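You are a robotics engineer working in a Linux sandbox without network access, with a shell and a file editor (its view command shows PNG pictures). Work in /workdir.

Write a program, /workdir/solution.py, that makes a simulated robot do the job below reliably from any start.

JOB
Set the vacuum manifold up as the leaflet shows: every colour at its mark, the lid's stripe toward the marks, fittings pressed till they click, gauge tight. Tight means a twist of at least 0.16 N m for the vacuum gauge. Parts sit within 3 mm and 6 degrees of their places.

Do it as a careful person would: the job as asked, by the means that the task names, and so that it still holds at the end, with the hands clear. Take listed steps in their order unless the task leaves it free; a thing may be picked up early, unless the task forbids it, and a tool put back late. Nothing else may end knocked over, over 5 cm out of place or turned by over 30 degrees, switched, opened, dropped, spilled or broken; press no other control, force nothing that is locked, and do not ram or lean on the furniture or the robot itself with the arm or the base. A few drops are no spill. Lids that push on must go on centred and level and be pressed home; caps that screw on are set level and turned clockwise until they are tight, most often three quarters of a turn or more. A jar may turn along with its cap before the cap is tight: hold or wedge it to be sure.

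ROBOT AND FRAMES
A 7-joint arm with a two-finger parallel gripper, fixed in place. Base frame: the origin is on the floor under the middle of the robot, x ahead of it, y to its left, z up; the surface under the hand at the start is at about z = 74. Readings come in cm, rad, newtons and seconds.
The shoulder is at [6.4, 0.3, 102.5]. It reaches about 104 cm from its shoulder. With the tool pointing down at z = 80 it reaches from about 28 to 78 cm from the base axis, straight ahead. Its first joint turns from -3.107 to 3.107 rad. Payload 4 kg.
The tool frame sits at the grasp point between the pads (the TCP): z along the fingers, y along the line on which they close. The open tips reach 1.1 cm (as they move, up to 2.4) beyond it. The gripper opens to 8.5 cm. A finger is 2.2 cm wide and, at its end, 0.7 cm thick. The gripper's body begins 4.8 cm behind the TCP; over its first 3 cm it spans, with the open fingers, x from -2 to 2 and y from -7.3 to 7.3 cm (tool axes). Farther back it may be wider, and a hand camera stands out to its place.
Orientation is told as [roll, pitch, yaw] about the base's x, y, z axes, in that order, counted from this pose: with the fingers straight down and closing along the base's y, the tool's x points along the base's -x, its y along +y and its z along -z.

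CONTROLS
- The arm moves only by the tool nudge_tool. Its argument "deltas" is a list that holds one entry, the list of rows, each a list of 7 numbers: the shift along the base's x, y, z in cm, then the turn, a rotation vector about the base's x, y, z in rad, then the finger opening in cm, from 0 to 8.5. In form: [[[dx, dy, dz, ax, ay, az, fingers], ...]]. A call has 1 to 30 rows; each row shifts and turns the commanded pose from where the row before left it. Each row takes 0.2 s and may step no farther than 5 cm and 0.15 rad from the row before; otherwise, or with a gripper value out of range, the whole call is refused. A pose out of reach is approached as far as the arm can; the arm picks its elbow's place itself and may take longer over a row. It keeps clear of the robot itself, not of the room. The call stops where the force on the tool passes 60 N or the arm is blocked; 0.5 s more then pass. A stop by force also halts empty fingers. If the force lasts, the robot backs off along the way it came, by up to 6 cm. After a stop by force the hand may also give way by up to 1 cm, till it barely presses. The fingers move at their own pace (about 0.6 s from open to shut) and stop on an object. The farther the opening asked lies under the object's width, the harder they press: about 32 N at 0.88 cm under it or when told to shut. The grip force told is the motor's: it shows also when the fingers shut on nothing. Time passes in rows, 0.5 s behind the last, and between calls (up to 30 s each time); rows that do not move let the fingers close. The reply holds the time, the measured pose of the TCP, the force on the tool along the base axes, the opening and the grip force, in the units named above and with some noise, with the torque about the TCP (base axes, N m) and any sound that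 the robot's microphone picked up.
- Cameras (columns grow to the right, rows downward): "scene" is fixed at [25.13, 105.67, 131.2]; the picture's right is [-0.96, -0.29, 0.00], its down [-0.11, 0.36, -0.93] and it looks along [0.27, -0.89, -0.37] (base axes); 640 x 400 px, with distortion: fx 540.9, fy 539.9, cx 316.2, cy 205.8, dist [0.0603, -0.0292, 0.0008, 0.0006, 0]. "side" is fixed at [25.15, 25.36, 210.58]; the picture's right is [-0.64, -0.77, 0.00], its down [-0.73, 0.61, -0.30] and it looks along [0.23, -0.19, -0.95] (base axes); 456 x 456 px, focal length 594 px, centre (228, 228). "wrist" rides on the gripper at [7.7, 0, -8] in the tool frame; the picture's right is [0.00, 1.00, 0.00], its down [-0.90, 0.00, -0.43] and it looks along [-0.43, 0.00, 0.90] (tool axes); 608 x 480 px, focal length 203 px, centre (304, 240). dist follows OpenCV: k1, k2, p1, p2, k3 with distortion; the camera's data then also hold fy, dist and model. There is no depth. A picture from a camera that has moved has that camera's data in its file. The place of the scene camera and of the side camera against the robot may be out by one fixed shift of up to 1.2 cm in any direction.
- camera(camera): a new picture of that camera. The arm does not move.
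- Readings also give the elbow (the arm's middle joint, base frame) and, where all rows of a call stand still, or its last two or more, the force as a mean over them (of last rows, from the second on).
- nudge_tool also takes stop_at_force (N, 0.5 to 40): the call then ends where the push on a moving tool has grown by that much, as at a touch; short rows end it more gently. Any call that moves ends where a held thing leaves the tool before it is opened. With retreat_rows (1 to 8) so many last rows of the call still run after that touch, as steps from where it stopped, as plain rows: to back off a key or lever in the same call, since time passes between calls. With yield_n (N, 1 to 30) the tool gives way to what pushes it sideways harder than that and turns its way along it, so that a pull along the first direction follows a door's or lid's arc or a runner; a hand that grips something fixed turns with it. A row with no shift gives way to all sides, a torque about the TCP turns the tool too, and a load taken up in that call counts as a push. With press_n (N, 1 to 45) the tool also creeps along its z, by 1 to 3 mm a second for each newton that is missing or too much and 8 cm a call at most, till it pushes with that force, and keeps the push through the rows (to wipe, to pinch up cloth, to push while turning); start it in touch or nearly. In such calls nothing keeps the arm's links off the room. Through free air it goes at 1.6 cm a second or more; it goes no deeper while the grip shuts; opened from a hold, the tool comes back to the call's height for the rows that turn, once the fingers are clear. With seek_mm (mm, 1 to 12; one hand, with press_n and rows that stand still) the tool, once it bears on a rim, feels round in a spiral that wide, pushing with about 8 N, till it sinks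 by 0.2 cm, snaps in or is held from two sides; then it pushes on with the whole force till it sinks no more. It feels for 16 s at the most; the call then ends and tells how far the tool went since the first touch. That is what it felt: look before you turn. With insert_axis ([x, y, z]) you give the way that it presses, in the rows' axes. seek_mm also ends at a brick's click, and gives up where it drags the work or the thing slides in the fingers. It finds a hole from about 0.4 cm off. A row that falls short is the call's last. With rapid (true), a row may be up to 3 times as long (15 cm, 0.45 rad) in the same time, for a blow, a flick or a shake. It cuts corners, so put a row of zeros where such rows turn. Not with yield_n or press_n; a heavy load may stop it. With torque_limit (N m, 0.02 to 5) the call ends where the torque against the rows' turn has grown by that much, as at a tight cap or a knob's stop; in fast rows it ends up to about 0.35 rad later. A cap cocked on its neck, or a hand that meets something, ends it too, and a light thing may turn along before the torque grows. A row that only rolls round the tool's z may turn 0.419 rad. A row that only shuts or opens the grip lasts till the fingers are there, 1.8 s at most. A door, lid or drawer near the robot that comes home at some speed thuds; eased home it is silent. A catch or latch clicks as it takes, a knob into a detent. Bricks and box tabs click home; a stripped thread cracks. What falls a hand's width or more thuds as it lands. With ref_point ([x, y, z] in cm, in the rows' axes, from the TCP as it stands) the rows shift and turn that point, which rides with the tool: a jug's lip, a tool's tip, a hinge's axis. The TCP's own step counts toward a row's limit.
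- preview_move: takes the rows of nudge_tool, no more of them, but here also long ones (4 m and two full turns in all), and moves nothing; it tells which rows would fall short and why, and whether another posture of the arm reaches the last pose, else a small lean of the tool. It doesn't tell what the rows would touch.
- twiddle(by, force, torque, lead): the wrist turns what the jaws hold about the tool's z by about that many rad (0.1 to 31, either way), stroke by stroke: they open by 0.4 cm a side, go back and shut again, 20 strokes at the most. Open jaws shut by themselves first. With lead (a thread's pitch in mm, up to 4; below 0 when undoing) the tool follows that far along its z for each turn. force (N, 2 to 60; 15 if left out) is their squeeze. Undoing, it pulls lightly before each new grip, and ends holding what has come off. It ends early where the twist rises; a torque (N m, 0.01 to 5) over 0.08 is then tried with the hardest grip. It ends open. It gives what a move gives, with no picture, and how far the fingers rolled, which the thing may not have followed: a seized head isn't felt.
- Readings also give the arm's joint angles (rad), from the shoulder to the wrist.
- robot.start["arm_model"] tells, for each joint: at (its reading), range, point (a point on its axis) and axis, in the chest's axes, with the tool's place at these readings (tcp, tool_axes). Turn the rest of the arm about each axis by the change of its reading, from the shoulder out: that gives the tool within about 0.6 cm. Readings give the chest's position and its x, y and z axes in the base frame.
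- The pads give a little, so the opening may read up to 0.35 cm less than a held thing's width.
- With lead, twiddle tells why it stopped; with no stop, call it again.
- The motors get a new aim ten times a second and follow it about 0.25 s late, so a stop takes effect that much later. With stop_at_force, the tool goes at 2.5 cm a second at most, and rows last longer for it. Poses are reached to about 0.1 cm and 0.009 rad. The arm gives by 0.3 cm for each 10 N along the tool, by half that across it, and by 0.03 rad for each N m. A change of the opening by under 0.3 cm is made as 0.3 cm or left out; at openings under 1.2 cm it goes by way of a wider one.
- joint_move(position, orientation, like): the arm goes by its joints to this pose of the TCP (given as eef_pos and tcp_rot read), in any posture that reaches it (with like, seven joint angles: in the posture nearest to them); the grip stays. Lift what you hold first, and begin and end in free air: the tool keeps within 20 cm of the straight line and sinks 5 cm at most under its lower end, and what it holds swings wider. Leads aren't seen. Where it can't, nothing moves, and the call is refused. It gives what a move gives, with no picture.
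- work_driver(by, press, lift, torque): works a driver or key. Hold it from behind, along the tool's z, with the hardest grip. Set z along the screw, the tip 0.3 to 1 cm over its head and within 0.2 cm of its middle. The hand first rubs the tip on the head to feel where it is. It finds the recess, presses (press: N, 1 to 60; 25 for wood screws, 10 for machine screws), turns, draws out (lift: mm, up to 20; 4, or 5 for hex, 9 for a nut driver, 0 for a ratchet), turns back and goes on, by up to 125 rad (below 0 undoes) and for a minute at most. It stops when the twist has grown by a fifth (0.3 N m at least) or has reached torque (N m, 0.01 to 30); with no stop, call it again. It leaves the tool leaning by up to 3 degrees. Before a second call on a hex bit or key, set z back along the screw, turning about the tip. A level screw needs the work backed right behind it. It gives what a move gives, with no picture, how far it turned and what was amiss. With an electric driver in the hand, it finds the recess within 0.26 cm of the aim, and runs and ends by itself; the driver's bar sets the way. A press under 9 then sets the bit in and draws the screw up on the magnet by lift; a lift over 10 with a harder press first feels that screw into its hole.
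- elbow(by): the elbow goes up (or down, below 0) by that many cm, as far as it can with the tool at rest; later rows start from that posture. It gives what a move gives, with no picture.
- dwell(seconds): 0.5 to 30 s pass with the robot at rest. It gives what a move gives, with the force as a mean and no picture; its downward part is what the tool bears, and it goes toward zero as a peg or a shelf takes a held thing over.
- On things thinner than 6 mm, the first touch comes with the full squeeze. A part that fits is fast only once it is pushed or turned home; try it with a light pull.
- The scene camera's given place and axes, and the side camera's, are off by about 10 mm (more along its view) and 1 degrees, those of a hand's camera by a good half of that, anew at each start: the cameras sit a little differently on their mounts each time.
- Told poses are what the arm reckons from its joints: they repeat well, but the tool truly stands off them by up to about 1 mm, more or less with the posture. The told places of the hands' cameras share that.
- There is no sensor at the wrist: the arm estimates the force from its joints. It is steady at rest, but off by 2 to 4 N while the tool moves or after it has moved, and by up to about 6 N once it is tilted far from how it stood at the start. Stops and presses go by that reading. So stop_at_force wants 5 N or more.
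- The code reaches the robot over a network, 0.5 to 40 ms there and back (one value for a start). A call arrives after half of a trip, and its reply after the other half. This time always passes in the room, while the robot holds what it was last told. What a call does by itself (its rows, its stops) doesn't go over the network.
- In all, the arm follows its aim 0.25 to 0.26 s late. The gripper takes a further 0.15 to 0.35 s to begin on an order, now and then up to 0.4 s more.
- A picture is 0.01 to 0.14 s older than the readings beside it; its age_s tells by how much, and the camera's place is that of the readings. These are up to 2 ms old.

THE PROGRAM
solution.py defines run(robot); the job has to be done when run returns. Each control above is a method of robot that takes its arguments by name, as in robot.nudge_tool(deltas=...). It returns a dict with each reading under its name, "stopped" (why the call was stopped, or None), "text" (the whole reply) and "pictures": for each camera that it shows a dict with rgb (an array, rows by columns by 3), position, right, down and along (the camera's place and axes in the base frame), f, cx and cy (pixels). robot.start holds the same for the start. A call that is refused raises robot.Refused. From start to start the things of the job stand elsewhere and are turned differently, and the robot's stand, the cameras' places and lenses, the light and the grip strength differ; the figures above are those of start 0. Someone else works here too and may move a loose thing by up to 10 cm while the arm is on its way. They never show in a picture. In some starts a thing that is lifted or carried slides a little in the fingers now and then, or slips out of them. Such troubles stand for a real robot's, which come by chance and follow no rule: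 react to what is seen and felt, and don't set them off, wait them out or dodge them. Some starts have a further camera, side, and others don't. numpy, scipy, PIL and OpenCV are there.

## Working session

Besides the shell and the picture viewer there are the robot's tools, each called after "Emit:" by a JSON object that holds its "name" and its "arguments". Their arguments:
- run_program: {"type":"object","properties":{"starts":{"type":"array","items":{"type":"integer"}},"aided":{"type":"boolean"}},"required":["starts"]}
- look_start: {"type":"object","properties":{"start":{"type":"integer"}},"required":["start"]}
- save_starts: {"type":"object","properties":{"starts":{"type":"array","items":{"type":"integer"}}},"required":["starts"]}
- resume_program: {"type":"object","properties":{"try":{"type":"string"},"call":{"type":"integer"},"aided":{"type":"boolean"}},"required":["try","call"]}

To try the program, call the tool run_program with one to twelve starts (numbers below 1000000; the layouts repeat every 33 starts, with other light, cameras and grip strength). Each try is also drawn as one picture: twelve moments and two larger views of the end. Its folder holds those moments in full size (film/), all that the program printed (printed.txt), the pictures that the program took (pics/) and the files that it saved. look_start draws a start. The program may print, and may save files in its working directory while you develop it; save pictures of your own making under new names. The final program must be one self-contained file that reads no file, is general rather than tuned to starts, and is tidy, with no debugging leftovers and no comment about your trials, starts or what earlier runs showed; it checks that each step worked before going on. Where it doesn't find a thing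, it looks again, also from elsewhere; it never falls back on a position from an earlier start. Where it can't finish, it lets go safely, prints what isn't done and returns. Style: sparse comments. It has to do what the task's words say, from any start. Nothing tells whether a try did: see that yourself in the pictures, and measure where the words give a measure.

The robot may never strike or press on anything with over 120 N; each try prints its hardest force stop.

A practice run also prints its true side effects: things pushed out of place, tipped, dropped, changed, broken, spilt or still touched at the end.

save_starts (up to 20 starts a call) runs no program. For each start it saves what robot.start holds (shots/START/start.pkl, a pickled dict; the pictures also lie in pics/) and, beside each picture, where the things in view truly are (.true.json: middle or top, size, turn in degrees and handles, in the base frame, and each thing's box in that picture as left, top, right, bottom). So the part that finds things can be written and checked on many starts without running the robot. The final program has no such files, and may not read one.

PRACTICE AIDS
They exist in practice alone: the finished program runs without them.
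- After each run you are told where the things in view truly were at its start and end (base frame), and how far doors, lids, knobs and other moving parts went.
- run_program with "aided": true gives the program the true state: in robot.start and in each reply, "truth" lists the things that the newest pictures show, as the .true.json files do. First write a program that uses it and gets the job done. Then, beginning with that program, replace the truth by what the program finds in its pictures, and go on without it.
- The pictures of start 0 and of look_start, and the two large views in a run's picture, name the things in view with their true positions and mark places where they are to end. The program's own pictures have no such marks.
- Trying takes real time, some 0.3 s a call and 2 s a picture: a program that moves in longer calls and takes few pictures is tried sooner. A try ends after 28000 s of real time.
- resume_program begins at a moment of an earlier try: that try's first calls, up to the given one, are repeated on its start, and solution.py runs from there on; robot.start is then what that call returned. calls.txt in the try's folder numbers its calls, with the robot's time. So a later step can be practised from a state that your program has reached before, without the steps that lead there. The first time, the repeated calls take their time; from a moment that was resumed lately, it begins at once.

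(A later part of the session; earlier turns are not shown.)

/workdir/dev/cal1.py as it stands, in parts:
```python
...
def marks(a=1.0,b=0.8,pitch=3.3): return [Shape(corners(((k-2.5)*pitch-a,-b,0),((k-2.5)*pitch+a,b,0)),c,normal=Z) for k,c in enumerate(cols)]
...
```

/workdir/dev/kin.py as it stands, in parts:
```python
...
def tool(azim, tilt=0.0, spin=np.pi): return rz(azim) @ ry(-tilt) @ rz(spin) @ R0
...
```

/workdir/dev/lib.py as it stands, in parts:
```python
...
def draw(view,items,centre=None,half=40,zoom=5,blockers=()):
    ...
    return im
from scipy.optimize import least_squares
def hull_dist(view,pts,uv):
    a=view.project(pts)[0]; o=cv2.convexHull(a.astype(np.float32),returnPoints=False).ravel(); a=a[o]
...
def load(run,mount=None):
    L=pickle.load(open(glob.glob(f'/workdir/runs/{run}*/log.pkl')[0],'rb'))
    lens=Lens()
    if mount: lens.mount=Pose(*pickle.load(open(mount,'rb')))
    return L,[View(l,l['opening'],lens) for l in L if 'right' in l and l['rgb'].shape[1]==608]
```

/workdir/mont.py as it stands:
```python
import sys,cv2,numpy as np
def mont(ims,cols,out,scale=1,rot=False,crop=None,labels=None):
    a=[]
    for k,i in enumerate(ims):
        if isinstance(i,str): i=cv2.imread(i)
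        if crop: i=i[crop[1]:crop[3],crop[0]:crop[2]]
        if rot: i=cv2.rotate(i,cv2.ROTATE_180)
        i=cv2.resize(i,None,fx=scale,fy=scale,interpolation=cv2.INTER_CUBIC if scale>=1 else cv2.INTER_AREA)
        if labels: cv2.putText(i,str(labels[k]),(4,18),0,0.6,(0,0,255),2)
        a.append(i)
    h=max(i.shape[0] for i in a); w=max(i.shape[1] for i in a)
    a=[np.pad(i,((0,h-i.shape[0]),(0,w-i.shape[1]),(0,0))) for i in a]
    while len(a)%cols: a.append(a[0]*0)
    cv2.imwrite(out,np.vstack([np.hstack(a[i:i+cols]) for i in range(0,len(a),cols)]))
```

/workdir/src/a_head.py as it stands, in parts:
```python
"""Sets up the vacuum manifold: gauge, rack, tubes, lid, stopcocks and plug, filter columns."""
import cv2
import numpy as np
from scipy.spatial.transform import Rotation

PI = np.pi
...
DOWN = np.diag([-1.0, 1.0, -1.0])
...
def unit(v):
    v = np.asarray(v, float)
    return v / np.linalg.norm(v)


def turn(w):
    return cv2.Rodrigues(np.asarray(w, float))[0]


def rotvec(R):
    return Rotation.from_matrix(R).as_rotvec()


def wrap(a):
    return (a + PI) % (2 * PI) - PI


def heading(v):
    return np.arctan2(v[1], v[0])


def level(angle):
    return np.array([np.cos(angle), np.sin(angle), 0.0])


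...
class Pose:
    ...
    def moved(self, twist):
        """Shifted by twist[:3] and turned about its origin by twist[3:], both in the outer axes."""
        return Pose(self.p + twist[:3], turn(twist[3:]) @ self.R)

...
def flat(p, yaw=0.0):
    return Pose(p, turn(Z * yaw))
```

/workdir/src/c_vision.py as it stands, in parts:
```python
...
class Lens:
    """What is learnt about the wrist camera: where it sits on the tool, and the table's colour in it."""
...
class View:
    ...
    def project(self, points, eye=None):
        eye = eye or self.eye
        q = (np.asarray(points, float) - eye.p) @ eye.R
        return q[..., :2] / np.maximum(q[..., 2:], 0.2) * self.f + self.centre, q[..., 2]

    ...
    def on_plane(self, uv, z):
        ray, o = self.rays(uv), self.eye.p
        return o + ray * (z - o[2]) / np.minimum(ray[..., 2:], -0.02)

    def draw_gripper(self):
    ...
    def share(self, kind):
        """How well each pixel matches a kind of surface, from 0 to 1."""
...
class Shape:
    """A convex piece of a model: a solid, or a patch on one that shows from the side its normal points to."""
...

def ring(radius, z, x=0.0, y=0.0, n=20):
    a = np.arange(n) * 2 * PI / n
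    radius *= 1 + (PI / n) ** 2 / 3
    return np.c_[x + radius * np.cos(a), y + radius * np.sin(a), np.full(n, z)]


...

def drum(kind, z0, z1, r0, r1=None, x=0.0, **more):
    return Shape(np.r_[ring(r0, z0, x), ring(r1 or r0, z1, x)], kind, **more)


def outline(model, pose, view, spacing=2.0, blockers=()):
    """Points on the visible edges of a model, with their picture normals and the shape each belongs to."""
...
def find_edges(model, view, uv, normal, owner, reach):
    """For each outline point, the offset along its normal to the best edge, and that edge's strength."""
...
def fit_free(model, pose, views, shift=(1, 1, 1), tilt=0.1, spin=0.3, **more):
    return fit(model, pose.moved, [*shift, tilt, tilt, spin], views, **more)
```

```bash
cd /workdir; cat > src/b_const.py <<'EOF'
# ---------------------------------------------------------------- the hand (tool frame, cm)

TABLE = 74.0


def ring(radius, z, x=0.0, y=0.0, n=20):
    a = np.arange(n) * 2 * PI / n
    radius *= 1 + (PI / n) ** 2 / 3
    return np.c_[x + radius * np.cos(a), y + radius * np.sin(a), np.full(n, z)]


def corners(lo, hi):
    return np.unique([[x, y, z] for x in (lo[0], hi[0]) for y in (lo[1], hi[1]) for z in (lo[2], hi[2])], axis=0)


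def finger_tip(opening):
    return np.sqrt(5.749 ** 2 - (opening / 2 - 0.57) ** 2) - 3.3


def finger_solids(opening):
    """Convex pieces that cover the fingers and the palm."""
    w, tip = opening / 2, finger_tip(opening)
    half = [corners((-1.1, w, tip - 3.75), (1.1, w + 0.7, tip)),
            corners((-0.75, w + 0.7, tip - 3.75), (0.75, w + 1.33, tip - 0.55)),
            np.r_[corners((-1.4, w + 0.2, tip - 4.9), (1.4, w + 1.6, tip - 3.6)), corners((-1.4, w + 2.0, tip - 5.7), (1.4, w + 3.1, tip - 4.5))],
            np.r_[corners((-1.95, w + 0.1, tip - 5.0), (1.95, w + 1.4, tip - 3.85)), corners((-1.95, 0.7, -8.3), (1.95, 1.9, -7.2))],
            np.r_[corners((-1.2, w + 1.9, tip - 5.7), (1.2, w + 3.2, tip - 4.5)), corners((-1.2, 3.0, -9.0), (1.2, w / 2 + 5.2, -7.0))]]
    palm = np.r_[corners((-1.9, -1.9, -4.8), (1.9, 1.9, -4.8)), corners((-3.2, -4.0, -9), (3.2, 4.0, -7.8))]
    return half + [solid * (1, -1, 1) for solid in half] + [palm]


WRIST_SOLIDS = [np.r_[ring(4.0, -8.5, n=12), ring(4.6, -15, n=12), ring(4.6, -21, n=12)],
                corners((6.0, -2.2, -11.5), (10.2, 2.2, -7.0)), corners((3, -1.5, -13), (9, 1.5, -10)),
                corners((3, -4.8, -17.5), (8.3, 4.8, -13.7)), corners((-5.7, -2, -14.2), (-3, 2, -10.8))]


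def skin(solid, spacing):
    """Points spread over the surface of a convex solid."""
    points = []
    for a, b, c in solid[ConvexHull(solid).simplices]:
        n = int(max(np.linalg.norm(b - a), np.linalg.norm(c - a), np.linalg.norm(c - b)) / spacing * 2) + 1
        i, j = np.nonzero(np.add.outer(np.arange(n + 1), np.arange(n + 1)) <= n)
        points.append(a + np.outer(i / n, b - a) + np.outer(j / n, c - a))
    points = np.concatenate([solid] + points)
    return np.r_[solid, points[np.unique(np.round(points / spacing), axis=0, return_index=True)[1]]]


@lru_cache(None)
def hand_points(opening):
    """Points on the finger ends, and points on the rest of the hand."""
    solids = finger_solids(opening)
    ends = [solids[k] for k in (0, 1, 5, 6)]
    rest = [solids[k] for k in (2, 3, 4, 7, 8, 9, 10)] + WRIST_SOLIDS
    return np.concatenate([skin(s, 0.4) for s in ends]), np.concatenate([skin(s, 1.1) for s in rest])


EOF
python3 - <<'EOF'
import re
s=open('/workdir/src/a_head.py').read()
s=s.replace('import cv2\nimport numpy as np\nfrom scipy.spatial.transform import Rotation','from functools import lru_cache\n\nimport cv2\nimport numpy as np\nfrom scipy.spatial import ConvexHull\nfrom scipy.spatial.transform import Rotation')
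open('/workdir/src/a_head.py','w').write(s)
s=open('/workdir/src/c_vision.py').read()
i=s.index('def ring('); j=s.index('def drum(')
s=s[:i]+s[j:]
open('/workdir/src/c_vision.py','w').write(s)
EOF
cd dev; cat > t.py <<'EOF'
from lib import *
import time
t=time.time(); a,b=hand_points(1.2); print(a.shape,b.shape,time.time()-t)
L,V=load('005','mount1.pkl')
ims=[]
for v in (V[16],V[21]):
    im=np.clip(v.rgb*255,0,255).astype(np.uint8)[:,:,::-1].copy(); e=cv2.Canny((v.free*255).astype(np.uint8),50,100); im[e>0]=(255,0,255); ims.append(im)
mont(ims,2,'../v/a.png')
EOF
python3 t.py; python3 -c "
import pickle; s=pickle.load(open('/workdir/shots/1/start.pkl','rb')); print(s.keys()); print(s['arm_model']); print(s['text'])"
```

```text
(600, 3) (1554, 3) 0.025679349899291992
dict_keys(['stopped', 'text', 'clock', 'eef_pos', 'tcp_rot', 'force', 'torque', 'opening', 'gripper_force', 'joint angles', 'elbow', 'chest position', 'chest axes', 'pictures', 'arm_model'])
{'at': [0.64019, 0.25272, -0.1316, 1.46869, 0.03351, 1.42314, 2.36928], 'range': [[-3.05433, 3.05433], [-2.19911, 2.19911], [-3.05433, 3.05433], [0.03491, 2.53073], [-3.05433, 3.05433], [-2.04204, 2.04204], [-3.05433, 3.05433]], 'point': [[6.0, 0.0, -12.84], [6.32, -0.43, 0.0], [10.92, 2.2, 20.37], [14.69, 5.8, 40.76], [29.02, 20.64, 37.7], [36.51, 27.97, 36.13], [36.49, 27.97, 19.39]], 'axis': [[0.0, 0.0, 1.0], [-0.5973, 0.802, 0.0], [-0.2005, -0.1493, -0.9683], [-0.694, 0.7192, 0.0328], [-0.7083, -0.6902, 0.1479], [-0.698, 0.7161, -0.0004], [0.0002, 0.0008, 1.0]], 'slides': [False, False, False, False, False, False, False], 'tcp': [36.49, 27.96, 5.18], 'tool_axes': [[-1.0, -0.0002, 0.0002], [-0.0002, 1.0, -0.0008], [-0.0002, -0.0008, -1.0]]}
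clock: 0.0
eef_pos: [36.48, 27.95, 107.65]
tcp_rot: [0.0, 0.0, 0.0]
force: [0.0, 0.0, 0.0]
torque: [0.0, 0.0, 0.0]
opening: 8.53
gripper_force: 0.1
joint angles: [0.641, 0.253, -0.131, 1.47, 0.033, 1.422, 2.368]
elbow: [14.71, 5.79, 143.19]
chest position: [-0.01, 0.01, 102.48]
chest axes: [[1.0, 0.0, 0.0], [0.0, 1.0, 0.0], [0.0, 0.0, 1.0]]
```

View /workdir/v/a.png

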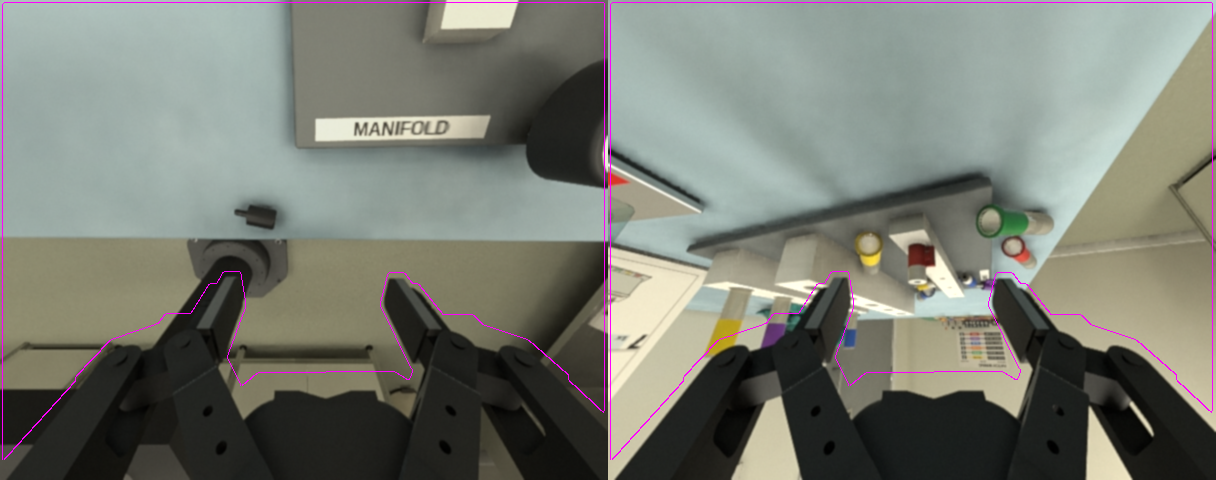

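```bash
cd /workdir; cat > src/d_models.py <<'EOF'
# ---------------------------------------------------------------- the things (cm; round parts: origin at the tip, z to the top)

ORDER = ["red", "yellow", "green", "dark", "blue", "purple"]
COLOURS = [c for c in ORDER if c != "dark"]
PLACES = (np.arange(6) - 2.5) * 3.3
MARK_Y, MARK_Z, RIM_Z, GAUGE_PORT = -4.5, 0.82, 10.2, np.array([16.0, 0.0, 7.1])
LID_TOP, PORT_TOP = 1.87, 2.67
RACK_TOP, TAB_TOP = 2.55, 7.85


def patch(x, y, z, half_x, half_y, kind, **more):
    return Shape(corners((x - half_x, y - half_y, z), (x + half_x, y + half_y, z)), kind, normal=Z, **more)


def hole(radius, x, y, z, on):
    return Shape(ring(radius, z, x, y), "darker", normal=Z, on=on)


MARKS = [patch(x, MARK_Y, MARK_Z, 1.04, 0.74, c) for x, c in zip(PLACES, ORDER)]
NUT = [patch(16.0, 0, 5.9, 1.95, 1.95, "dark"), hole(0.44, *GAUGE_PORT, on=0)]
LID = [patch(0, 0, LID_TOP, 11.0, 2.86, "pale"), patch(0, -2.195, LID_TOP, 9.88, 0.275, "orange", on=0)]
LID += [hole(0.22, x, 0, PORT_TOP, on=0) for x in PLACES]
RACK = [Shape(corners((-10.52, -2.25, 0), (10.52, 2.25, RACK_TOP)), "dark"), Shape(corners((-0.205, -1.16, RACK_TOP), (0.205, 1.16, TAB_TOP)), "darker", on=0)]
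RACK += [hole(0.81, x, 0, RACK_TOP, on=0) for x in PLACES]
GAUGE = [drum("dark", 1.8, 3.9, 2.0), Shape(ring(1.84, 3.9), "lighter", normal=Z, on=0), drum("any", 0, 1.8, 0.39, weight=0.5)]
PLUG = [drum("dark", 0, 0.8, 0.2), drum("dark", 0.8, 2.4, 0.6)]


def stopcock(colour):
    return [drum("pale", 0, 0.8, 0.2), drum(colour, 0.8, 2.25, 0.61), drum("pale", 2.25, 3.2, 0.575),
            Shape(corners((0.5, -0.1, 0.92), (1.17, 0.1, 2.25)), colour)]


def column(colour):
    return [drum("pale", 0, 0.8, 0.2), drum("pale", 0.8, 1.28, 0.32, 0.73), drum("pale", 1.28, 4.32, 0.74),
            drum(colour, 4.32, 6.47, 0.75), drum(colour, 6.8, 7.0, 0.92)]


def tube(colour):
    return [drum("pale", 2.6, 5.08, 0.77), drum(colour, 5.08, 7.37, 0.78), drum("any", 7.37, 7.6, 0.77, weight=0.5)]


EOF
cat > src/e_arm.py <<'EOF'
# ---------------------------------------------------------------- the arm

SHOULDER = np.array([6.0, 0.0, 102.49])
UPPER, FORE, HAND = 42.08, 31.44, 30.95
Q_HIGH = np.array([3.054, 2.199, 3.054, 2.53, 3.054, 2.042, 3.054])
Q_LOW = np.array([-3.054, -2.199, -3.054, 0.035, -3.054, -2.042, -3.054])
OPEN = 8.5


def axis_turns(angles, i, j):
    M = np.tile(np.eye(3), (len(angles), 1, 1))
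    M[:, i, i], M[:, j, j], M[:, j, i], M[:, i, j] = np.cos(angles), np.cos(angles), np.sin(angles), -np.sin(angles)
    return M


def postures(pose, swivel=np.linspace(-0.9, 0.9, 19)):
    """Joint angles that reach a tool pose, for each elbow swivel and both wrist branches."""
    wrist = pose.p - HAND * pose.R[:, 2] - SHOULDER
    d = np.linalg.norm(wrist)
    if not 25 < d < UPPER + FORE - 0.6:
        return np.zeros((0, 7)), np.zeros(0)
    u = wrist / d
    along = (UPPER ** 2 - FORE ** 2 + d * d) / (2 * d)
    up = unit(Z - u[2] * u)
    elbow = along * u + np.sqrt(UPPER ** 2 - along ** 2) * (np.outer(np.cos(swivel), up) + np.outer(np.sin(swivel), np.cross(u, up)))
    q1, q2 = np.arctan2(elbow[:, 1], elbow[:, 0]), np.arccos(elbow[:, 2] / UPPER)
    A = axis_turns(q1, 0, 1) @ axis_turns(q2, 2, 0)
    fore = np.einsum("nji,nj->ni", A, (wrist - elbow) / FORE)
    q3, q4 = np.arctan2(-fore[:, 1], fore[:, 0]), np.arccos(np.clip(fore[:, 2], -1, 1))
    M = (A @ axis_turns(-q3, 0, 1) @ axis_turns(q4, 2, 0)).transpose(0, 2, 1) @ (pose.R * [-1, -1, 1])
    q5, q6, q7 = -np.arctan2(M[:, 1, 2], M[:, 0, 2]), np.arccos(np.clip(M[:, 2, 2], -1, 1)), -np.arctan2(M[:, 2, 1], -M[:, 2, 0])
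    return np.r_[np.c_[q1, q2, q3, q4, q5, q6, q7], np.c_[q1, q2, q3, q4, wrap(q5 + PI), -q6, wrap(q7 + PI)]], np.r_[swivel, swivel]


def room(q):
    return np.minimum(q - Q_LOW, Q_HIGH - q).min(-1)


def aimed(spin=0.0, lean=0.0, toward=0.0):
    """Fingers down with the camera toward the heading `spin`, then leant so that they point toward the heading `toward`."""
    return turn(level(toward - PI / 2) * lean) @ turn(Z * (spin + PI)) @ DOWN


class Arm:
    def __init__(self, robot):
        self.robot, self.grip = robot, OPEN
        self.read(robot.start)

    def read(self, reply):
        self.reply, self.stopped = reply, reply["stopped"]
        self.pose = Pose(reply["eef_pos"], Rotation.from_euler("xyz", reply["tcp_rot"]).as_matrix() @ DOWN)
        self.q, self.opening, self.force = np.array(reply["joint angles"]), reply["opening"], np.array(reply["force"])
        return reply

    def rows(self, poses, step, swing):
        rows, last = [], self.pose
        for pose in poses:
            twist = np.r_[pose.p - last.p, rotvec(pose.R @ last.R.T)]
            n = int(max(np.linalg.norm(twist[:3]) / step, np.linalg.norm(twist[3:]) / swing)) + 1
            rows += [[*map(float, twist / n), self.grip]] * n
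            last = pose
        return rows

    def send(self, rows, **options):
        for i in range(0, len(rows), 30):
            self.read(self.robot.nudge_tool(deltas=[rows[i:i + 30]], **options))
            if self.stopped:
                return False
        return True

    def move(self, *poses, step=3.0, swing=0.13, grip=None, **options):
        if grip is not None:
            self.grip = float(np.clip(grip, 0, OPEN))
        return self.send(self.rows(poses, step, swing), **options)

    def stay(self, n, grip=None, **options):
        if grip is not None:
            self.grip = float(np.clip(grip, 0, OPEN))
        return self.send([[0.0] * 6 + [self.grip]] * n, **options)

    def jump(self, pose, q):
        angles = Rotation.from_matrix(pose.R @ DOWN).as_euler("xyz")
        try:
            self.read(self.robot.joint_move(position=pose.p.tolist(), orientation=angles.tolist(), like=q.tolist()))
        except self.robot.Refused:
            return False
        return not self.stopped


EOF
cat > src/f_find.py <<'EOF'
# ---------------------------------------------------------------- finding things

def blobs(view, kind, least=6):
    """Picture centres and areas of the patches of one kind of surface."""
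    mask = ((view.share(kind) > 0.5) & (view.free > 0)).astype(np.uint8)
    _, _, stats, centres = cv2.connectedComponentsWithStats(mask)
    keep = np.nonzero(stats[1:, 4] >= least)[0] + 1
    return centres[keep], stats[keep, 4]


def find_tank(views):
    guesses = []
    for view in views:
        spots = {c: view.on_plane(blobs(view, c)[0], TABLE + MARK_Z) for c in COLOURS}
        x = dict(zip(ORDER, PLACES))
        for a, b in combinations(COLOURS, 2):
            for p in spots[a]:
                for q in spots[b][np.abs(np.linalg.norm(spots[b] - p, axis=1) / (x[b] - x[a]) - 1) < 0.12]:
                    pose = flat((p + q) / 2, heading(q - p)) * Pose((-(x[a] + x[b]) / 2, -MARK_Y, -MARK_Z))
                    miss = [np.linalg.norm(spots[c] - pose((x[c], MARK_Y, MARK_Z)), axis=1).min(initial=1.0) for c in COLOURS]
                    guesses.append((sum(miss), pose, view))
    fits = [fit(MARKS, pose.moved, [1, 1, 1, 1e-4, 1e-4, 0.1], [view], (5, 3, 2)) for _, pose, view in sorted(guesses, key=lambda g: g[0])[:6]]
    best = max(fits, key=lambda f: f.score * min(f.count, 100), default=None)
    return best.pose if best and best.score > 0.35 else None


def calibrate(lens, tank, views):
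    """Refines the camera's place on the tool, and the tank's pose, from views of the marks."""
    for _ in range(3):
        seen = []
        for view in views:
            own = fit(MARKS, tank.moved, [1, 1, 0.5, 1e-4, 1e-4, 0.05], [view], (12, 8, 5, 3, 2))
            points, uv, normal, owner = outline(MARKS, own.pose, view)
            if own.score > 0.4 and len(uv) > 40:
                offset, strength = find_edges(MARKS, view, uv, normal, owner, 2.5)
                k = strength > 0.5
                seen.append((view, points[k], (uv + normal * offset[:, None])[k], normal[k], np.c_[PLACES[owner[k]], np.full((k.sum(), 2), (MARK_Y, MARK_Z))]))

        def solve(x):
            return MOUNT * Pose(x[:3], turn(x[3:6])), tank.moved(np.r_[x[6:9], 0, 0, x[9]])

        def misses(x):
            mount, pose = solve(x)
            out = [x[:3] / 0.6, x[3:6] / 0.01, x[10:] / 0.05]
            for view, points, uv, normal, middle in seen:
                points = middle + (points - middle) * (1 + x[10], 1 + x[11], 1)
                out.append(((view.project(pose(points), view.tool * mount)[0] - uv) * normal).sum(1))
            return np.concatenate(out)

        result = least_squares(misses, np.zeros(12), loss="soft_l1", f_scale=0.5)
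        lens.mount, tank = solve(result.x)
        for view in views:
            view.draw_gripper()
    return tank, len(seen), float(np.median(np.abs(result.fun)))


EOF
python3 - <<'EOF'
s=open('/workdir/src/a_head.py').read()
s=s.replace('from functools import lru_cache\n','from functools import lru_cache\nfrom itertools import combinations\n').replace('from scipy.spatial import ConvexHull','from scipy.optimize import least_squares\nfrom scipy.spatial import ConvexHull')
open('/workdir/src/a_head.py','w').write(s)
EOF
cd dev; cat > t.py <<'EOF'
from lib import *
import time
L,V=load('005')
t=time.time(); T=find_tank(V[:2]); print(T.p,np.degrees(T.yaw),time.time()-t)
for sel in ([0,1,2,3,4,5,6,7,8],[0,3,4,6,7,8],[0,3,4,6,7]):
  V[0].lens.mount=MOUNT
  T2,n,m=calibrate(V[0].lens,T,[V[i] for i in sel]); print(T2.p,np.degrees(T2.yaw),n,m,V[0].lens.mount.p,rotvec(MOUNT.R.T@V[0].lens.mount.R),time.time()-t)
print(aimed(0,0.5,0))
EOF
python3 t.py
```

```text
[68.359 -7.501 73.587] -93.1939701407831 0.10939407348632812
[68.901 -7.234 74.022] -92.52504214138143 9 0.17980223315525223 [ 7.846 -0.84  -8.409] [-0.003  0.014 -0.006] 0.8499786853790283
[68.907 -7.235 74.015] -92.6801052701137 6 0.18953616724236566 [ 7.839 -0.804 -8.393] [-0.003  0.012 -0.004] 1.21482253074646
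[68.903 -7.249 74.045] -92.89368123003844 5 0.18344077974388479 [ 7.794 -0.756 -8.432] [-0.001  0.009 -0.002] 1.5348773002624512
[[ 0.878 -0.     0.479]
 [-0.    -1.     0.   ]
 [ 0.479 -0.    -0.878]]
```

```bash
cd /workdir/dev; cat > xb.py <<'EOF'
import pickle, time, os
np.set_printoptions(precision=3, suppress=True, linewidth=200)
class X_:
    def __init__(s, robot, state=None):
        s.robot = robot; s.arm = Arm(robot); s.lens = Lens(); s.log = []; s.t0 = time.time()
        if state:
            d = pickle.load(open(state, "rb")); s.lens.mount = Pose(*d["mount"]); s.lens.table = d["table"]; s.tank = Pose(*d["tank"])
            s.arm.grip = s.arm.opening
    def save(s):
        pickle.dump(dict(mount=(s.lens.mount.p, s.lens.mount.R), table=s.lens.table, tank=(s.tank.p, s.tank.R)), open("state.pkl", "wb"))
        pickle.dump(s.log, open("log.pkl", "wb"))
    def look(s):
        p = dict(s.robot.camera(camera="wrist")["pictures"]["wrist"]); p["opening"] = s.arm.opening; s.log.append(p)
        return View(p, s.arm.opening, s.lens)
    def say(s, tag, goal=None, text=False):
        a = s.arm
        print(tag, "t %.1f" % a.reply["clock"], a.pose.p, "" if goal is None else "err %s %.3f" % (a.pose.p - goal.p, np.linalg.norm(rotvec(goal.R @ a.pose.R.T))), "F", a.force, "op", a.opening, a.reply["gripper_force"], a.stopped or "", a.q.round(2))
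        if text: print("   TEXT", a.reply["text"].replace("\n", " | "))
    def go(s, *poses, tag="go", text=False, **kw):
        r = s.arm.move(*poses, **kw); s.say(tag, poses[-1], text); return r
    def jump(s, pose):
        Q, sw = postures(pose)
        q = Q[np.argmin(-4 * np.minimum(room(Q), 0.35) + 0.5 * np.abs(sw) + 0.3 * np.abs(Q[:, 4]))]
        r = s.arm.jump(pose, q); s.say("jump %s" % r, pose)
    def at(s, target, R, off):
        return Pose(np.array(target, float) - R @ np.array(off, float), R)
EOF
cat > x1.py <<'EOF'
def run(robot):
    s = X_(robot); a = s.arm
    print(os.listdir("/workdir") if os.path.exists("/workdir") else "no workdir", os.getcwd())
    View(robot.start["pictures"]["wrist"], a.opening, s.lens)
    s.jump(Pose((54, 0, 102), aimed(0, 0.25, 0)))
    V = [s.look()]
    tank = find_tank(V); print("tank", tank.p, np.degrees(tank.yaw))
    M = tank((0, MARK_Y, MARK_Z))
    r = robot.preview_move(deltas=[[[0, 0, 0, 0, 0, 2.0, 8.5], [0, 0, 0, 0, 0, 2.0, 8.5], [40, 0, 0, 0, 0, 0, 8.5]]]); print({k: v for k, v in r.items() if k not in ("pictures", "truth")})
    r = robot.preview_move(deltas=[[[0, 10, 0, 0, 0, 1.0, 8.5]]]); print({k: v for k, v in r.items() if k not in ("pictures", "truth")})
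    for spin, lean, toward, off in [(110, 0, 0, (7, 0, 14)), (60, 30, 90, (4, 0, 15)), (0, 0, 0, (8, 0, 13.5)), (-60, 30, -90, (4, 0, 15)), (-120, 0, 0, (7, 0, 14))]:
        s.go(s.at(M, aimed(deg(spin), deg(lean), deg(toward)), off), step=4.5, swing=0.14); V.append(s.look())
    P = s.at(M, aimed(0, deg(20), 0), (5, 0, 4))
    s.go(P + 8 * Z, P); V.append(s.look())
    s.tank, n, mad = calibrate(s.lens, tank, V); print("cal", s.tank.p, np.degrees(s.tank.yaw), n, mad, s.lens.mount.p, rotvec(MOUNT.R.T @ s.lens.mount.R))
    s.go(P + 12 * Z)
    for i in range(3): a.stay(1); s.say("stay")
    s.save()
    W = []
    for spin in (-40, 40):
        P = s.at(s.tank(GAUGE_PORT), aimed(deg(spin)), (5, 0, 7)); s.go(P); W.append(s.look())
    nut = fit(NUT, s.tank.moved, [.3, .3, .2, 1e-4, 1e-4, .02], W); port = nut.pose(GAUGE_PORT); print("nut", port, s.tank(GAUGE_PORT), nut.score)
    W = []
    for spin in (0, -80):
        P = s.at((52.5, -41, 77), aimed(deg(spin)), (4, 0, 9)); s.go(P); W.append(s.look())
    g = fit_free(GAUGE, flat((52.5, -41, 75.05)), W, tilt=0.02, spin=1e-4, reaches=(12, 8, 5, 3, 2)); print("gauge", g.pose.p, g.pose.R[:, 2], g.score)
    R = aimed(deg(-40)); G = Pose(g.pose((0, 0, 2.0)) + finger_tip(4.0) * Z, R)
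    s.go(G + 5 * Z, grip=6.0); s.go(G, step=1.5); a.stay(1, grip=0); s.say("shut", text=True)
    s.go(G + 12 * Z, step=2); s.look()
    H = Pose(port + (2.0 + finger_tip(4.0) + 0.6) * Z, aimed(deg(-20)))
    s.go(H + 3 * Z, H, step=2); s.look()
    s.go(H + (-2.0) * Z, step=0.15, stop_at_force=6, text=True); s.look()
    a.stay(2); s.say("stay"); a.stay(2); s.say("stay")
    s.save()
    for k in range(3):
        a.read(robot.twiddle(by=12.0, force=15, torque=0.22, lead=1.0)); s.say("twiddle", text=True)
        a.grip = a.opening
        if k == 0: s.look()
    s.look()
    s.go(a.pose + 10 * Z, step=1.5); s.look()
    s.save(); print("real", time.time() - s.t0)
EOF
cat > mk.sh <<'EOF'
#!/bin/bash
cd /workdir/dev; cat ../src/[a-y]_*.py "$@" > /workdir/solution.py; python3 -m py_compile /workdir/solution.py
EOF
./mk.sh xb.py x1.py
```

```text
(no output)
```

Emit:
{"name": "run_program", "arguments": {"starts": [1]}}

```text
start 1: the program ran to its end; ended at 193 s after 46 calls; force stops 0; side effects: none; picture: runs/007_start1/film.png
truly, at the start (base frame, cm): manifold tank middle [68.4, -10.3, 79.1], turned -93.0 degrees; collection rack middle [81.5, -45.6, 78.8], turned -32.0 degrees; manifold lid middle [64.0, -41.2, 76.4], turned -88.0 degrees; red collection tube middle [71.7, 24.7, 79.2], turned -90.0 degrees; yellow collection tube middle [71.7, 12.1, 79.2], turned -90.0 degrees; green collection tube middle [71.7, 20.5, 79.2], turned -90.0 degrees; blue collection tube middle [71.7, 28.9, 79.2], turned -90.0 degrees; purple collection tube middle [71.7, 16.3, 79.2], turned -90.0 degrees; red stopcock middle [55.4, 12.1, 77.1], turned -90.0 degrees; red filter column middle [47.8, 20.9, 74.8], turned -157.0 degrees; yellow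 stopcock middle [58.7, 23.9, 75.6], turned -70.0 degrees; yellow filter column middle [60.4, 14.2, 75.9], turned -20.0 degrees; green stopcock middle [69.2, 24.2, 75.6], turned -2.0 degrees; green filter column middle [48.8, 13.3, 75.2], turned -179.0 degrees; blanking plug middle [47.7, -30.3, 74.6], turned 74.0 degrees; blue stopcock middle [53.5, 24.5, 75.6], turned 13.0 degrees
truly, at the end (base frame, cm): manifold tank middle [68.3, -10.3, 79.1], turned -93.0 degrees; collection rack middle [81.5, -45.6, 78.8], turned -32.0 degrees; manifold lid middle [64.0, -41.2, 76.4], turned -88.0 degrees; red collection tube middle [71.7, 24.7, 79.2], turned -90.0 degrees; yellow collection tube middle [71.7, 12.1, 79.2], turned -90.0 degrees; green collection tube middle [71.7, 20.5, 79.2], turned -90.0 degrees; blue collection tube middle [71.7, 28.9, 79.2], turned -90.0 degrees; purple collection tube middle [71.7, 16.3, 79.2], turned -90.0 degrees; red stopcock middle [55.4, 12.1, 77.1], turned -90.0 degrees; red filter column middle [47.8, 20.9, 74.8], turned -157.0 degrees; yellow stopcock middle [58.7, 23.9, 75.6], turned -70.0 degrees; yellow filter column middle [60.4, 14.2, 75.9], turned -20.0 degrees; green stopcock middle [69.2, 24.2, 75.6], turned -2.0 degrees; green filter column middle [48.8, 13.3, 75.2], turned -179.0 degrees; blanking plug middle [47.7, -30.3, 74.6], turned 74.0 degrees; blue stopcock middle [53.5, 24.5, 75.6], turned 13.0 degrees
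6, -3.316] | chest position: [-0.01, 0.01, 102.48] | chest axes: [[1.0, 0.0, 0.0], [0.0, 1.0, 0.0], [0.0, 0.0, 1.0]] | stopped in row 7: the force on the tool changed by as much as was asked; the commanded pose now lies on the row's line, as far along as the tool got
stay t 51.6 [ 68.14 -23.25  85.43]  F [-1.6  0.   2.2] op 4.18 42.8  [-0.31  1.02  0.14  0.82 -0.13  1.31  0.07]
stay t 52.5 [ 68.14 -23.25  85.43]  F [-1.5  0.   2.1] op 4.18 43.7  [-0.31  1.02  0.14  0.82 -0.13  1.31  0.07]
twiddle t 102.5 [ 67.96 -23.16  85.24]  F [-0.1 -0.1  1.5] op 6.12 0.1  [-0.17  1.06  0.56  0.82 -0.49  1.37 -2.34]
   TEXT clock: 102.5 | eef_pos: [67.96, -23.16, 85.24] | tcp_rot: [0.004, 0.005, 0.223] | force: [-0.1, -0.1, 1.5] | mean force: [-0.17, -0.02, 1.54] | torque: [-0.07, 0.01, -0.03] | opening: 6.12 | gripper_force: 0.1 | joint angles: [-0.171, 1.056, 0.56, 0.822, -0.49, 1.372, -2.339] | elbow: [42.1, -6.9, 122.9] | chest position: [-0.01, 0.01, 102.48] | chest axes: [[1.0, 0.0, 0.0], [0.0, 1.0, 0.0], [0.0, 0.0, 1.0]] | fingers rolled: 12.008 | strokes: 5
twiddle t 162.2 [ 68.01 -23.13  85.17]  F [-0.7  0.   1.4] op 6.12 0.1  [-0.22  1.04  0.43  0.81 -0.38  1.35 -1.82]
   TEXT clock: 162.2 | eef_pos: [68.01, -23.13, 85.17] | tcp_rot: [0.011, -0.002, 0.796] | force: [-0.7, 0.0, 1.4] | mean force: [-0.66, -0.05, 1.41] | torque: [-0.02, -0.08, 0.04] | opening: 6.12 | gripper_force: 0.1 | joint angles: [-0.218, 1.044, 0.426, 0.813, -0.379, 1.353, -1.815] | elbow: [41.5, -8.51, 123.42] | chest position: [-0.01, 0.01, 102.48] | chest axes: [[1.0, 0.0, 0.0], [0.0, 1.0, 0.0], [0.0, 0.0, 1.0]] | fingers rolled: 12.008 | strokes: 5
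twiddle t 190.5 [ 67.99 -23.14  85.14]  F [-0.6 -0.3  0.6] op 6.16 0.1 the twist at the wrist rose to the torque asked for [-0.23  1.03  0.38  0.82 -0.34  1.34 -1.65]
   TEXT clock: 190.5 | eef_pos: [67.99, -23.14, 85.14] | tcp_rot: [0.005, -0.004, 0.976] | force: [-0.6, -0.3, 0.6] | mean force: [-0.61, -0.3, 0.65] | torque: [0.02, -0.14, 0.07] | opening: 6.16 | gripper_force: 0.1 | joint angles: [-0.229, 1.035, 0.384, 0.822, -0.34, 1.337, -1.649] | elbow: [41.19, -8.81, 123.69] | chest position: [-0.01, 0.01, 102.48] | chest axes: [[1.0, 0.0, 0.0], [0.0, 1.0, 0.0], [0.0, 0.0, 1.0]] | fingers rolled: 3.526 | strokes: 3 | stopped: the twist at the wrist rose to the torque asked for
go t 192.5 [ 67.98 -23.23  95.18] err [-0.01 -0.09  0.04] 0.002 F [ 0.7 -0.9  0.6] op 6.16 0.0  [-0.26  0.98  0.39  0.6  -0.33  1.6  -1.69]
real 150.02365684509277
```

```bash
cd /workdir; cut -c1-700 runs/007*/printed.txt | head -40; cat runs/007*/calls.txt | cut -c1-100 | tail -22; ls runs/007*/pics
```

```text
['src', 'shots', 'solution.py', 'dev', 'v', 'tr.py', 'mont.py', '__pycache__', 'pics', 'start0', 'runs'] /workdir/runs/007_start1
jump True t 7.5 [ 54.01  -0.   102.02] err [ 0.01 -0.    0.02] 0.004 F [-0.9  0.2  0.8] op 8.53 0.1  [ 0.02  0.26  0.02  1.67 -0.01  0.96  0.01]
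tank [68.91  -7.792 73.438] -93.1340640800249
{'stopped': None, 'text': 'would fall short: row 2, 3 (row 2: joint 6, 7 at its end (1 is at the shoulder); short by 0.2 cm and 0.157 rad; no clear posture reaches the last pose from here)', 'would fall short': 'row 2, 3 (row 2: joint 6, 7 at its end (1 is at the shoulder); short by 0.2 cm and 0.157 rad; no clear posture reaches the last pose from here)'}
{'stopped': None, 'text': 'every row is in reach', 'every row is in reach': ''}
go t 11.0 [ 66.77 -14.13  88.31] err [-0.041 -0.007  0.052] 0.006 F [-0.8  0.1  2.3] op 8.53 0.0  [-0.37  0.92 -0.34  0.99  0.28  1.28  2.  ]
go t 13.1 [ 62.42 -18.    85.53] err [0.003 0.046 0.013] 0.007 F [-0.9 -0.8  2.9] op 8.53 0.0  [-0.67  1.07 -0.36  0.9  -0.15  1.44  1.54]
go t 15.5 [56.43 -7.6  87.78] err [ 0.013 -0.054  0.022] 0.006 F [-1.2 -0.3  2.5] op 8.53 0.0  [-0.09  0.63  0.1   1.54 -0.07  0.97  0.21]
go t 17.8 [62.41  3.04 85.55] err [-0.007  0.086  0.033] 0.007 F [-0.9 -0.7  4. ] op 8.57 0.0  [ 0.62  0.95  0.64  1.26 -0.    1.14 -1.23]
go t 20.2 [67.95 -1.57 88.21] err [ 0.033 -0.087 -0.048] 0.003 F [-0.5  0.   1.4] op 8.53 0.1  [ 0.24  0.92  0.63  1.04 -0.51  1.32 -1.78]
go t 24.7 [58.4  -7.56 76.19] err [ 0.05  -0.014 -0.117] 0.010 F [-0.7  0.4  0.1] op 8.53 0.1  [-0.24  0.75 -0.08  1.92 -0.06  0.13  0.25]
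cal [68.864 -7.233 73.996] -92.9712024299512 7 0.26491185985469873 [ 7.863 -0.656 -8.385] [-0.003  0.006 -0.006]
go t 26.9 [58.33 -7.55 88.38] err [-0.02  -0.004  0.073] 0.002 F [-1.5 -0.8 -1. ] op 8.53 0.1  [-0.23  0.5  -0.07  1.85 -0.06  0.45  0.22]
stay t 27.6 [58.37 -7.54 88.36]  F [-1.6 -1.1 -0.5] op 8.53 0.1  [-0.23  0.5  -0.07  1.85 -0.06  0.45  0.22]
stay t 28.4 [58.36 -7.54 88.35]  F [-1.6 -1.1 -0.6] op 8.53 0.1  [-0.23  0.5  -0.07  1.85 -0.06  0.45  0.22]
stay t 29.1 [58.37 -7.54 88.36]  F [-1.7 -1.1 -0.6] op 8.53 0.1  [-0.23  0.5  -0.07  1.85 -0.06  0.45  0.22]
go t 30.8 [ 64.19 -20.    88.18] err [-0.014 -0.003  0.084] 0.002 F [-1.6 -0.7  2. ] op 8.53 0.1  [-0.25  0.86  0.19  1.06 -0.16  1.23 -0.27]
go t 33.5 [ 64.15 -26.4   87.97] err [-0.054  0.025 -0.126] 0.009 F [-1.   0.4  1.5] op 8.53 0.0  [-0.48  0.93 -0.12  0.93  0.11  1.28  1.07]
nut [ 68.073 -23.221  80.968] [ 68.034 -23.211  81.096] 0.656364917792764
go t 35.7 [ 48.45 -41.01  85.94] err [-0.05 -0.01 -0.06] 0.007 F [-0.8 -0.3  2.2] op 8.53 0.1  [-0.76  0.82  0.03  1.21 -0.02  1.1   0.78]
go t 38.5 [ 51.78 -36.99  86.13] err [-0.025  0.071  0.13 ] 0.006 F [-1.5 -0.4  2.6] op 8.53 0.1  [-0.49  0.84  0.39  1.22 -0.32  1.14 -0.5 ]
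gauge [ 51.319 -40.594  75.151] [-0.006  0.002  1.   ] 0.5642145410056248
go t 40.2 [ 51.4  -40.69  84.36] err [ 0.092 -0.101 -0.06 ] 0.009 F [-1.2 -0.7  2.2] op 6.01 0.0  [-0.64  0.89  0.21  1.14 -0.19  1.13  0.16]
go t 41.6 [ 51.3  -40.49  79.38] err [-0.008  0.099 -0.04 ] 0.004 F [-1.8 -0.4  1. ] op 6.01 0.1  [-0.63  0.95  0.21  1.19 -0.2   1.02  0.16]
shut t 43.2 [ 51.28 -40.49  79.41]  F [-2.1 -0.3  1.1] op 4.18 44.0  [-0.63  0.95  0.21  1.19 -0.2   1.02  0.15]
   TEXT clock: 43.2 | eef_pos: [51.28, -40.49, 79.41] | tcp_rot: [0.004, -0.002, 2.44] | force: [-2.1, -0.3, 1.1] | mean force: [-2.02, -0.36, 1.12] | torque: [0.1, -0.32, 0.12] | opening: 4.18 | gripper_force: 44.0 | joint angles: [-0.63, 0.949, 0.209, 1.189, -0.195, 1.025, 0.154] | elbow: [33.41, -20.61, 126.9] | joints allow a turn about the tool's z of: [3.665, -3.491] | chest position: [-0.01, 0.01, 102.48] | chest axes: [[1.0, 0.0, 0.0], [0.0, 1.0, 0.0], [0.0, 0.0, 1.0]]
go t 45.1 [ 51.35 -40.55  91.51] err [0.042 0.039 0.09 ] 0.006 F [-2.1 -0.2  1.5] op 4.18 43.7  [-0.63  0.82  0.22  1.04 -0.17  1.3   0.13]
go t 48.6 [ 68.11 -23.27  85.69] err [ 0.037 -0.049 -0.146] 0.004 F [-1.4  0.6  1.1] op 4.18 43.7  [-0.31  1.02  0.14  0.81 -0.13  1.32  0.07]
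go t 50.6 [ 68.13 -23.24  85.43] err [ 0.057 -0.019  1.594] 0.004 F [-1.6  0.1  2.3] op 4.18 43.3 stopped in row 7: the force on the tool changed by as much as was asked; the commanded pose now lies on the row's line, as far along as the tool got [-0.31  1.02  0.14  0.82 -0.13  1.31  0.07]
   TEXT clock: 50.6 | eef_pos: [68.13, -23.24, 85.43] | tcp_rot: [-0.003, 0.003, 2.794] | force: [-1.6, 0.1, 2.3] | torque: [0.0, -0.15, 0.14] | opening: 4.18 | gripper_force: 43.3 | joint angles: [-0.312, 1.019, 0.141, 0.815, -0.127, 1.311, 0.073] | elbow: [40.0, -11.61, 124.4] | joints allow a turn about the tool's z of: [3.316, -3.316] | chest position: [-0.01, 0.01, 102.48] | chest axes: [[1.0, 0.0, 0.0], [0.0, 1.0, 0.0], [0.0, 0.0, 1.0]] | stopped in row 7: the force on the tool changed by as much as was asked; the commanded pose now lies on the row's line, as far along as the tool got
stay t 51.6 [ 68.14 -23.25  85.43]  F [-1.6  0.   2.2] op 4.18 42.8  [-0.31  1.02  0.14  0.82 -0.13  1.31  0.07]
stay t 52.5 [ 68.14 -23.25  85.43]  F [-1.5  0.   2.1] op 4.18 43.7  [-0.31  1.02  0.14  0.82 -0.13  1.31  0.07]
twiddle t 102.5 [ 67.96 -23.16  85.24]  F [-0.1 -0.1  1.5] op 6.12 0.1  [-0.17  1.06  0.56  0.82 -0.49  1.37 -2.34]
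   TEXT clock: 102.5 | eef_pos: [67.96, -23.16, 85.24] | tcp_rot: [0.004, 0.005, 0.223] | force: [-0.1, -0.1, 1.5] | mean force: [-0.17, -0.02, 1.54] | torque: [-0.07, 0.01, -0.03] | opening: 6.12 | gripper_force: 0.1 | joint angles: [-0.171, 1.056, 0.56, 0.822, -0.49, 1.372, -2.339] | elbow: [42.1, -6.9, 122.9] | chest position: [-0.01, 0.01, 102.48] | chest axes: [[1.0, 0.0, 0.0], [0.0, 1.0, 0.0], [0.0, 0.0, 1.0]] | fingers rolled: 12.008 | strokes: 5
twiddle t 162.2 [ 68.01 -23.13  85.17]  F [-0.7  0.   1.4] op 6.12 0.1  [-0.22  1.04  0.43  0.81 -0.38  1.35 -1.82]
   TEXT clock: 162.2 | eef_pos: [68.01, -23.13, 85.17] | tcp_rot: [0.011, -0.002, 0.796] | force: [-0.7, 0.0, 1.4] | mean force: [-0.66, -0.05, 1.41] | torque: [-0.02, -0.08, 0.04] | opening: 6.12 | gripper_force: 0.1 | joint angles: [-0.218, 1.044, 0.426, 0.813, -0.379, 1.353, -1.815] | elbow: [41.5, -8.51, 123.42] | chest position: [-0.01, 0.01, 102.48] | chest axes: [[1.0, 0.0, 0.0], [0.0, 1.0, 0.0], [0.0, 0.0, 1.0]] | fingers rolled: 12.008 | strokes: 5
twiddle t 190.5 [ 67.99 -23.14  85.14]  F [-0.6 -0.3  0.6] op 6.16 0.1 the twist at the wrist rose to the torque asked for [-0.23  1.03  0.38  0.82 -0.34  1.34 -1.65]
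   TEXT clock: 190.5 | eef_pos: [67.99, -23.14, 85.14] | tcp_rot: [0.005, -0.004, 0.976] | force: [-0.6, -0.3, 0.6] | mean force: [-0.61, -0.3, 0.65] | torque: [0.02, -0.14, 0.07] | opening: 6.16 | gripper_force: 0.1 | joint angles: [-0.229, 1.035, 0.384, 0.822, -0.34, 1.337, -1.649] | elbow: [41.19, -8.81, 123.69] | chest position: [-0.01, 0.01, 102.48] | chest axes: [[1.0, 0.0, 0.0], [0.0, 1.0, 0.0], [0.0, 0.0, 1.0]] | fingers rolled: 3.526 | strokes: 3 | stopped: the twist at the wrist rose to the torque asked for
go t 192.5 [ 67.98 -23.23  95.18] err [-0.01 -0.09  0.04] 0.002 F [ 0.7 -0.9  0.6] op 6.16 0.0  [-0.26  0.98  0.39  0.6  -0.33  1.6  -1.69]
real 150.02365684509277
25 35.7 s nudge_tool
26 35.8 s camera
27 38.5 s nudge_tool
28 38.5 s camera
29 40.2 s nudge_tool
30 41.6 s nudge_tool
31 43.2 s nudge_tool
32 45.1 s nudge_tool
33 45.1 s camera
34 48.6 s nudge_tool
35 48.7 s camera
36 50.6 s nudge_tool
37 50.6 s camera
38 51.6 s nudge_tool
39 52.5 s nudge_tool
40 102.5 s twiddle
41 102.5 s camera
42 162.2 s twiddle
43 190.5 s twiddle
44 190.6 s camera
45 192.5 s nudge_tool
46 192.5 s camera
000_scene.json
000_scene.png
000_side.json
000_side.png
000_wrist.json
000_wrist.png
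003_wrist.json
003_wrist.png
007_wrist.json
007_wrist.png
010_wrist.json
010_wrist.png
012_wrist.json
012_wrist.png
014_wrist.json
014_wrist.png
017_wrist.json
017_wrist.png
019_wrist.json
019_wrist.png
026_wrist.json
026_wrist.png
029_wrist.json
029_wrist.png
031_wrist.json
031_wrist.png
033_wrist.json
033_wrist.png
039_wrist.json
039_wrist.png
042_wrist.json
042_wrist.png
044_wrist.json
044_wrist.png
049_wrist.json
049_wrist.png
054_wrist.json
054_wrist.png
056_wrist.json
056_wrist.png
```

```bash
cd /workdir; cat > vp.py <<'EOF'
import sys,glob
from mont import mont
# usage: vp.py run cols scale x0,y0,x1,y1|- idx...
d=glob.glob(f'/workdir/runs/{sys.argv[1]}*')[0]; f=sorted(glob.glob(d+'/pics/*_wrist.png'))[1:]
crop=None if sys.argv[4]=='-' else [int(x) for x in sys.argv[4].split(',')]
idx=[int(i) for i in sys.argv[5:]] or range(len(f))
mont([f[i] for i in idx],int(sys.argv[2]),'/workdir/v/a.png',float(sys.argv[3]),crop=crop,labels=list(idx))
EOF
python3 vp.py 007 3 2 190,150,420,340 11 12 13 14 15 16
```

```text
(no output)
```

View /workdir/v/a.png

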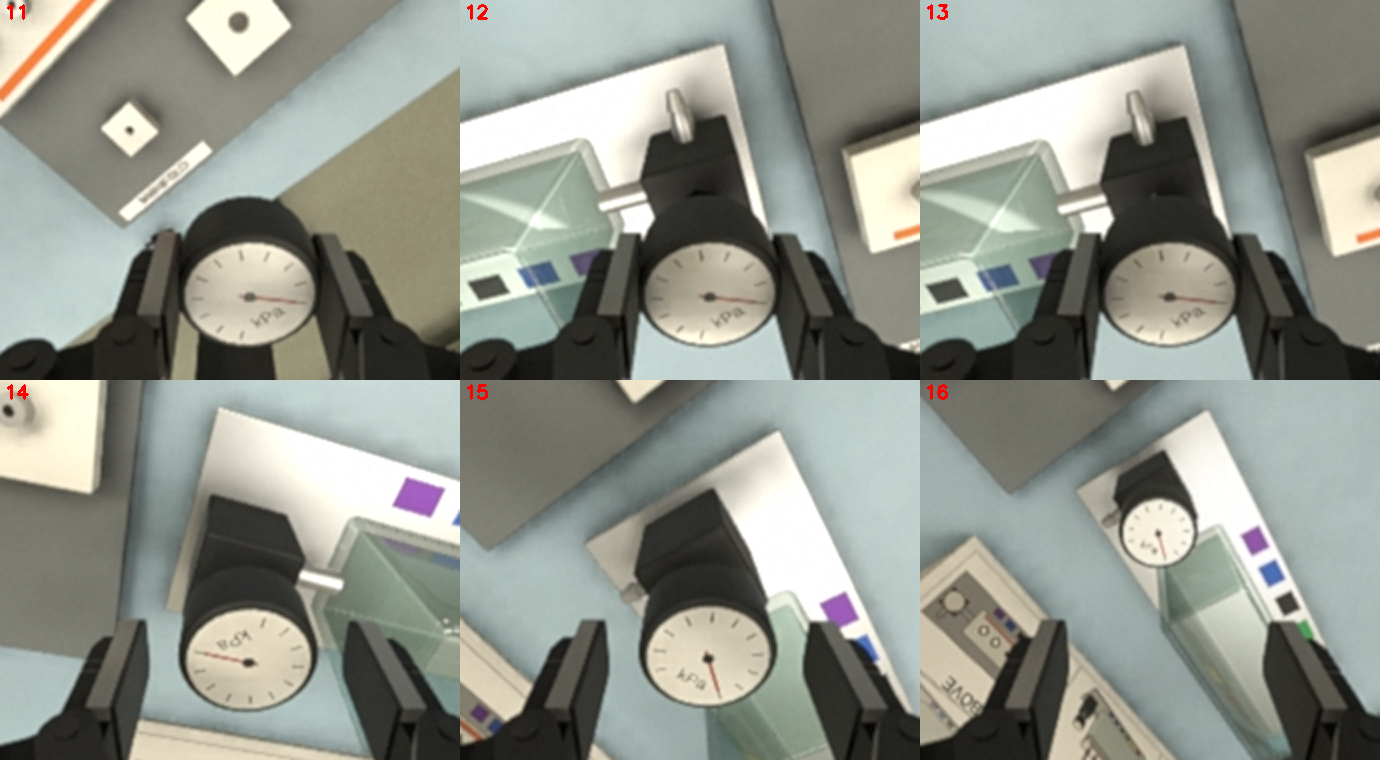

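```bash
cd /workdir/dev; cat >> lib.py <<'EOF'
def loadx(run):
    d=glob.glob(f'/workdir/runs/{run}*')[0]
    L=pickle.load(open(d+'/log.pkl','rb')); st=pickle.load(open(d+'/state.pkl','rb'))
    lens=Lens(); lens.mount=Pose(*st['mount']); lens.table=st['table']
    return [View(l,l['opening'],lens) for l in L],Pose(*st['tank'])
EOF
cat > t.py <<'EOF'
from lib import *
V,T=loadx('007')
ims=[]
for i in (11,12,13,14,15,16):
    v=V[i]; p0=v.tool([0,0,4.27]) if i<16 else np.array([68.07,-23.22,80.7])
    f=fit_free(GAUGE[:2],flat(p0),[v],tilt=1e-4,spin=1e-4,reaches=(8,5,3,2,2)); print(i,f.pose.p,v.tool.inv()(f.pose.p),f.score,f.spread[:3])
    ims.append(draw(v,[(GAUGE,f.pose)],f.pose.p+3*Z,70,3))
f=fit_free(GAUGE[:2],flat([68.07,-23.22,80.7]),V[14:17],tilt=0.05,spin=1e-4,reaches=(8,5,3,2,2)); print(f.pose.p,f.pose.R[:,2])
mont(ims,3,'../v/a.png')
EOF
python3 t.py
```

```text
11 [ 51.43  -40.644  87.311] [0.093 0.025 4.215] 0.6462780714611768 [0.033 0.034 0.058]
12 [ 68.097 -23.277  81.285] [-0.079  0.048  4.423] 0.5321745567617859 [0.046 0.022 0.056]
13 [ 68.141 -23.287  81.018] [-0.078  0.046  4.424] 0.5372442891202511 [0.045 0.022 0.055]
14 [ 68.016 -23.19   80.336] [0.012 0.026 4.936] 0.5819201252686659 [0.038 0.017 0.049]
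15 [ 68.012 -23.195  80.118] [0.079 0.011 5.041] 0.5708665076550318 [0.022 0.036 0.05 ]
16 [ 67.995 -23.283  80.259] [ 0.116 -0.007 14.896] 0.45996871172719134 [0.053 0.081 0.226]
[ 67.932 -23.284  80.186] [0.017 0.013 1.   ]
```

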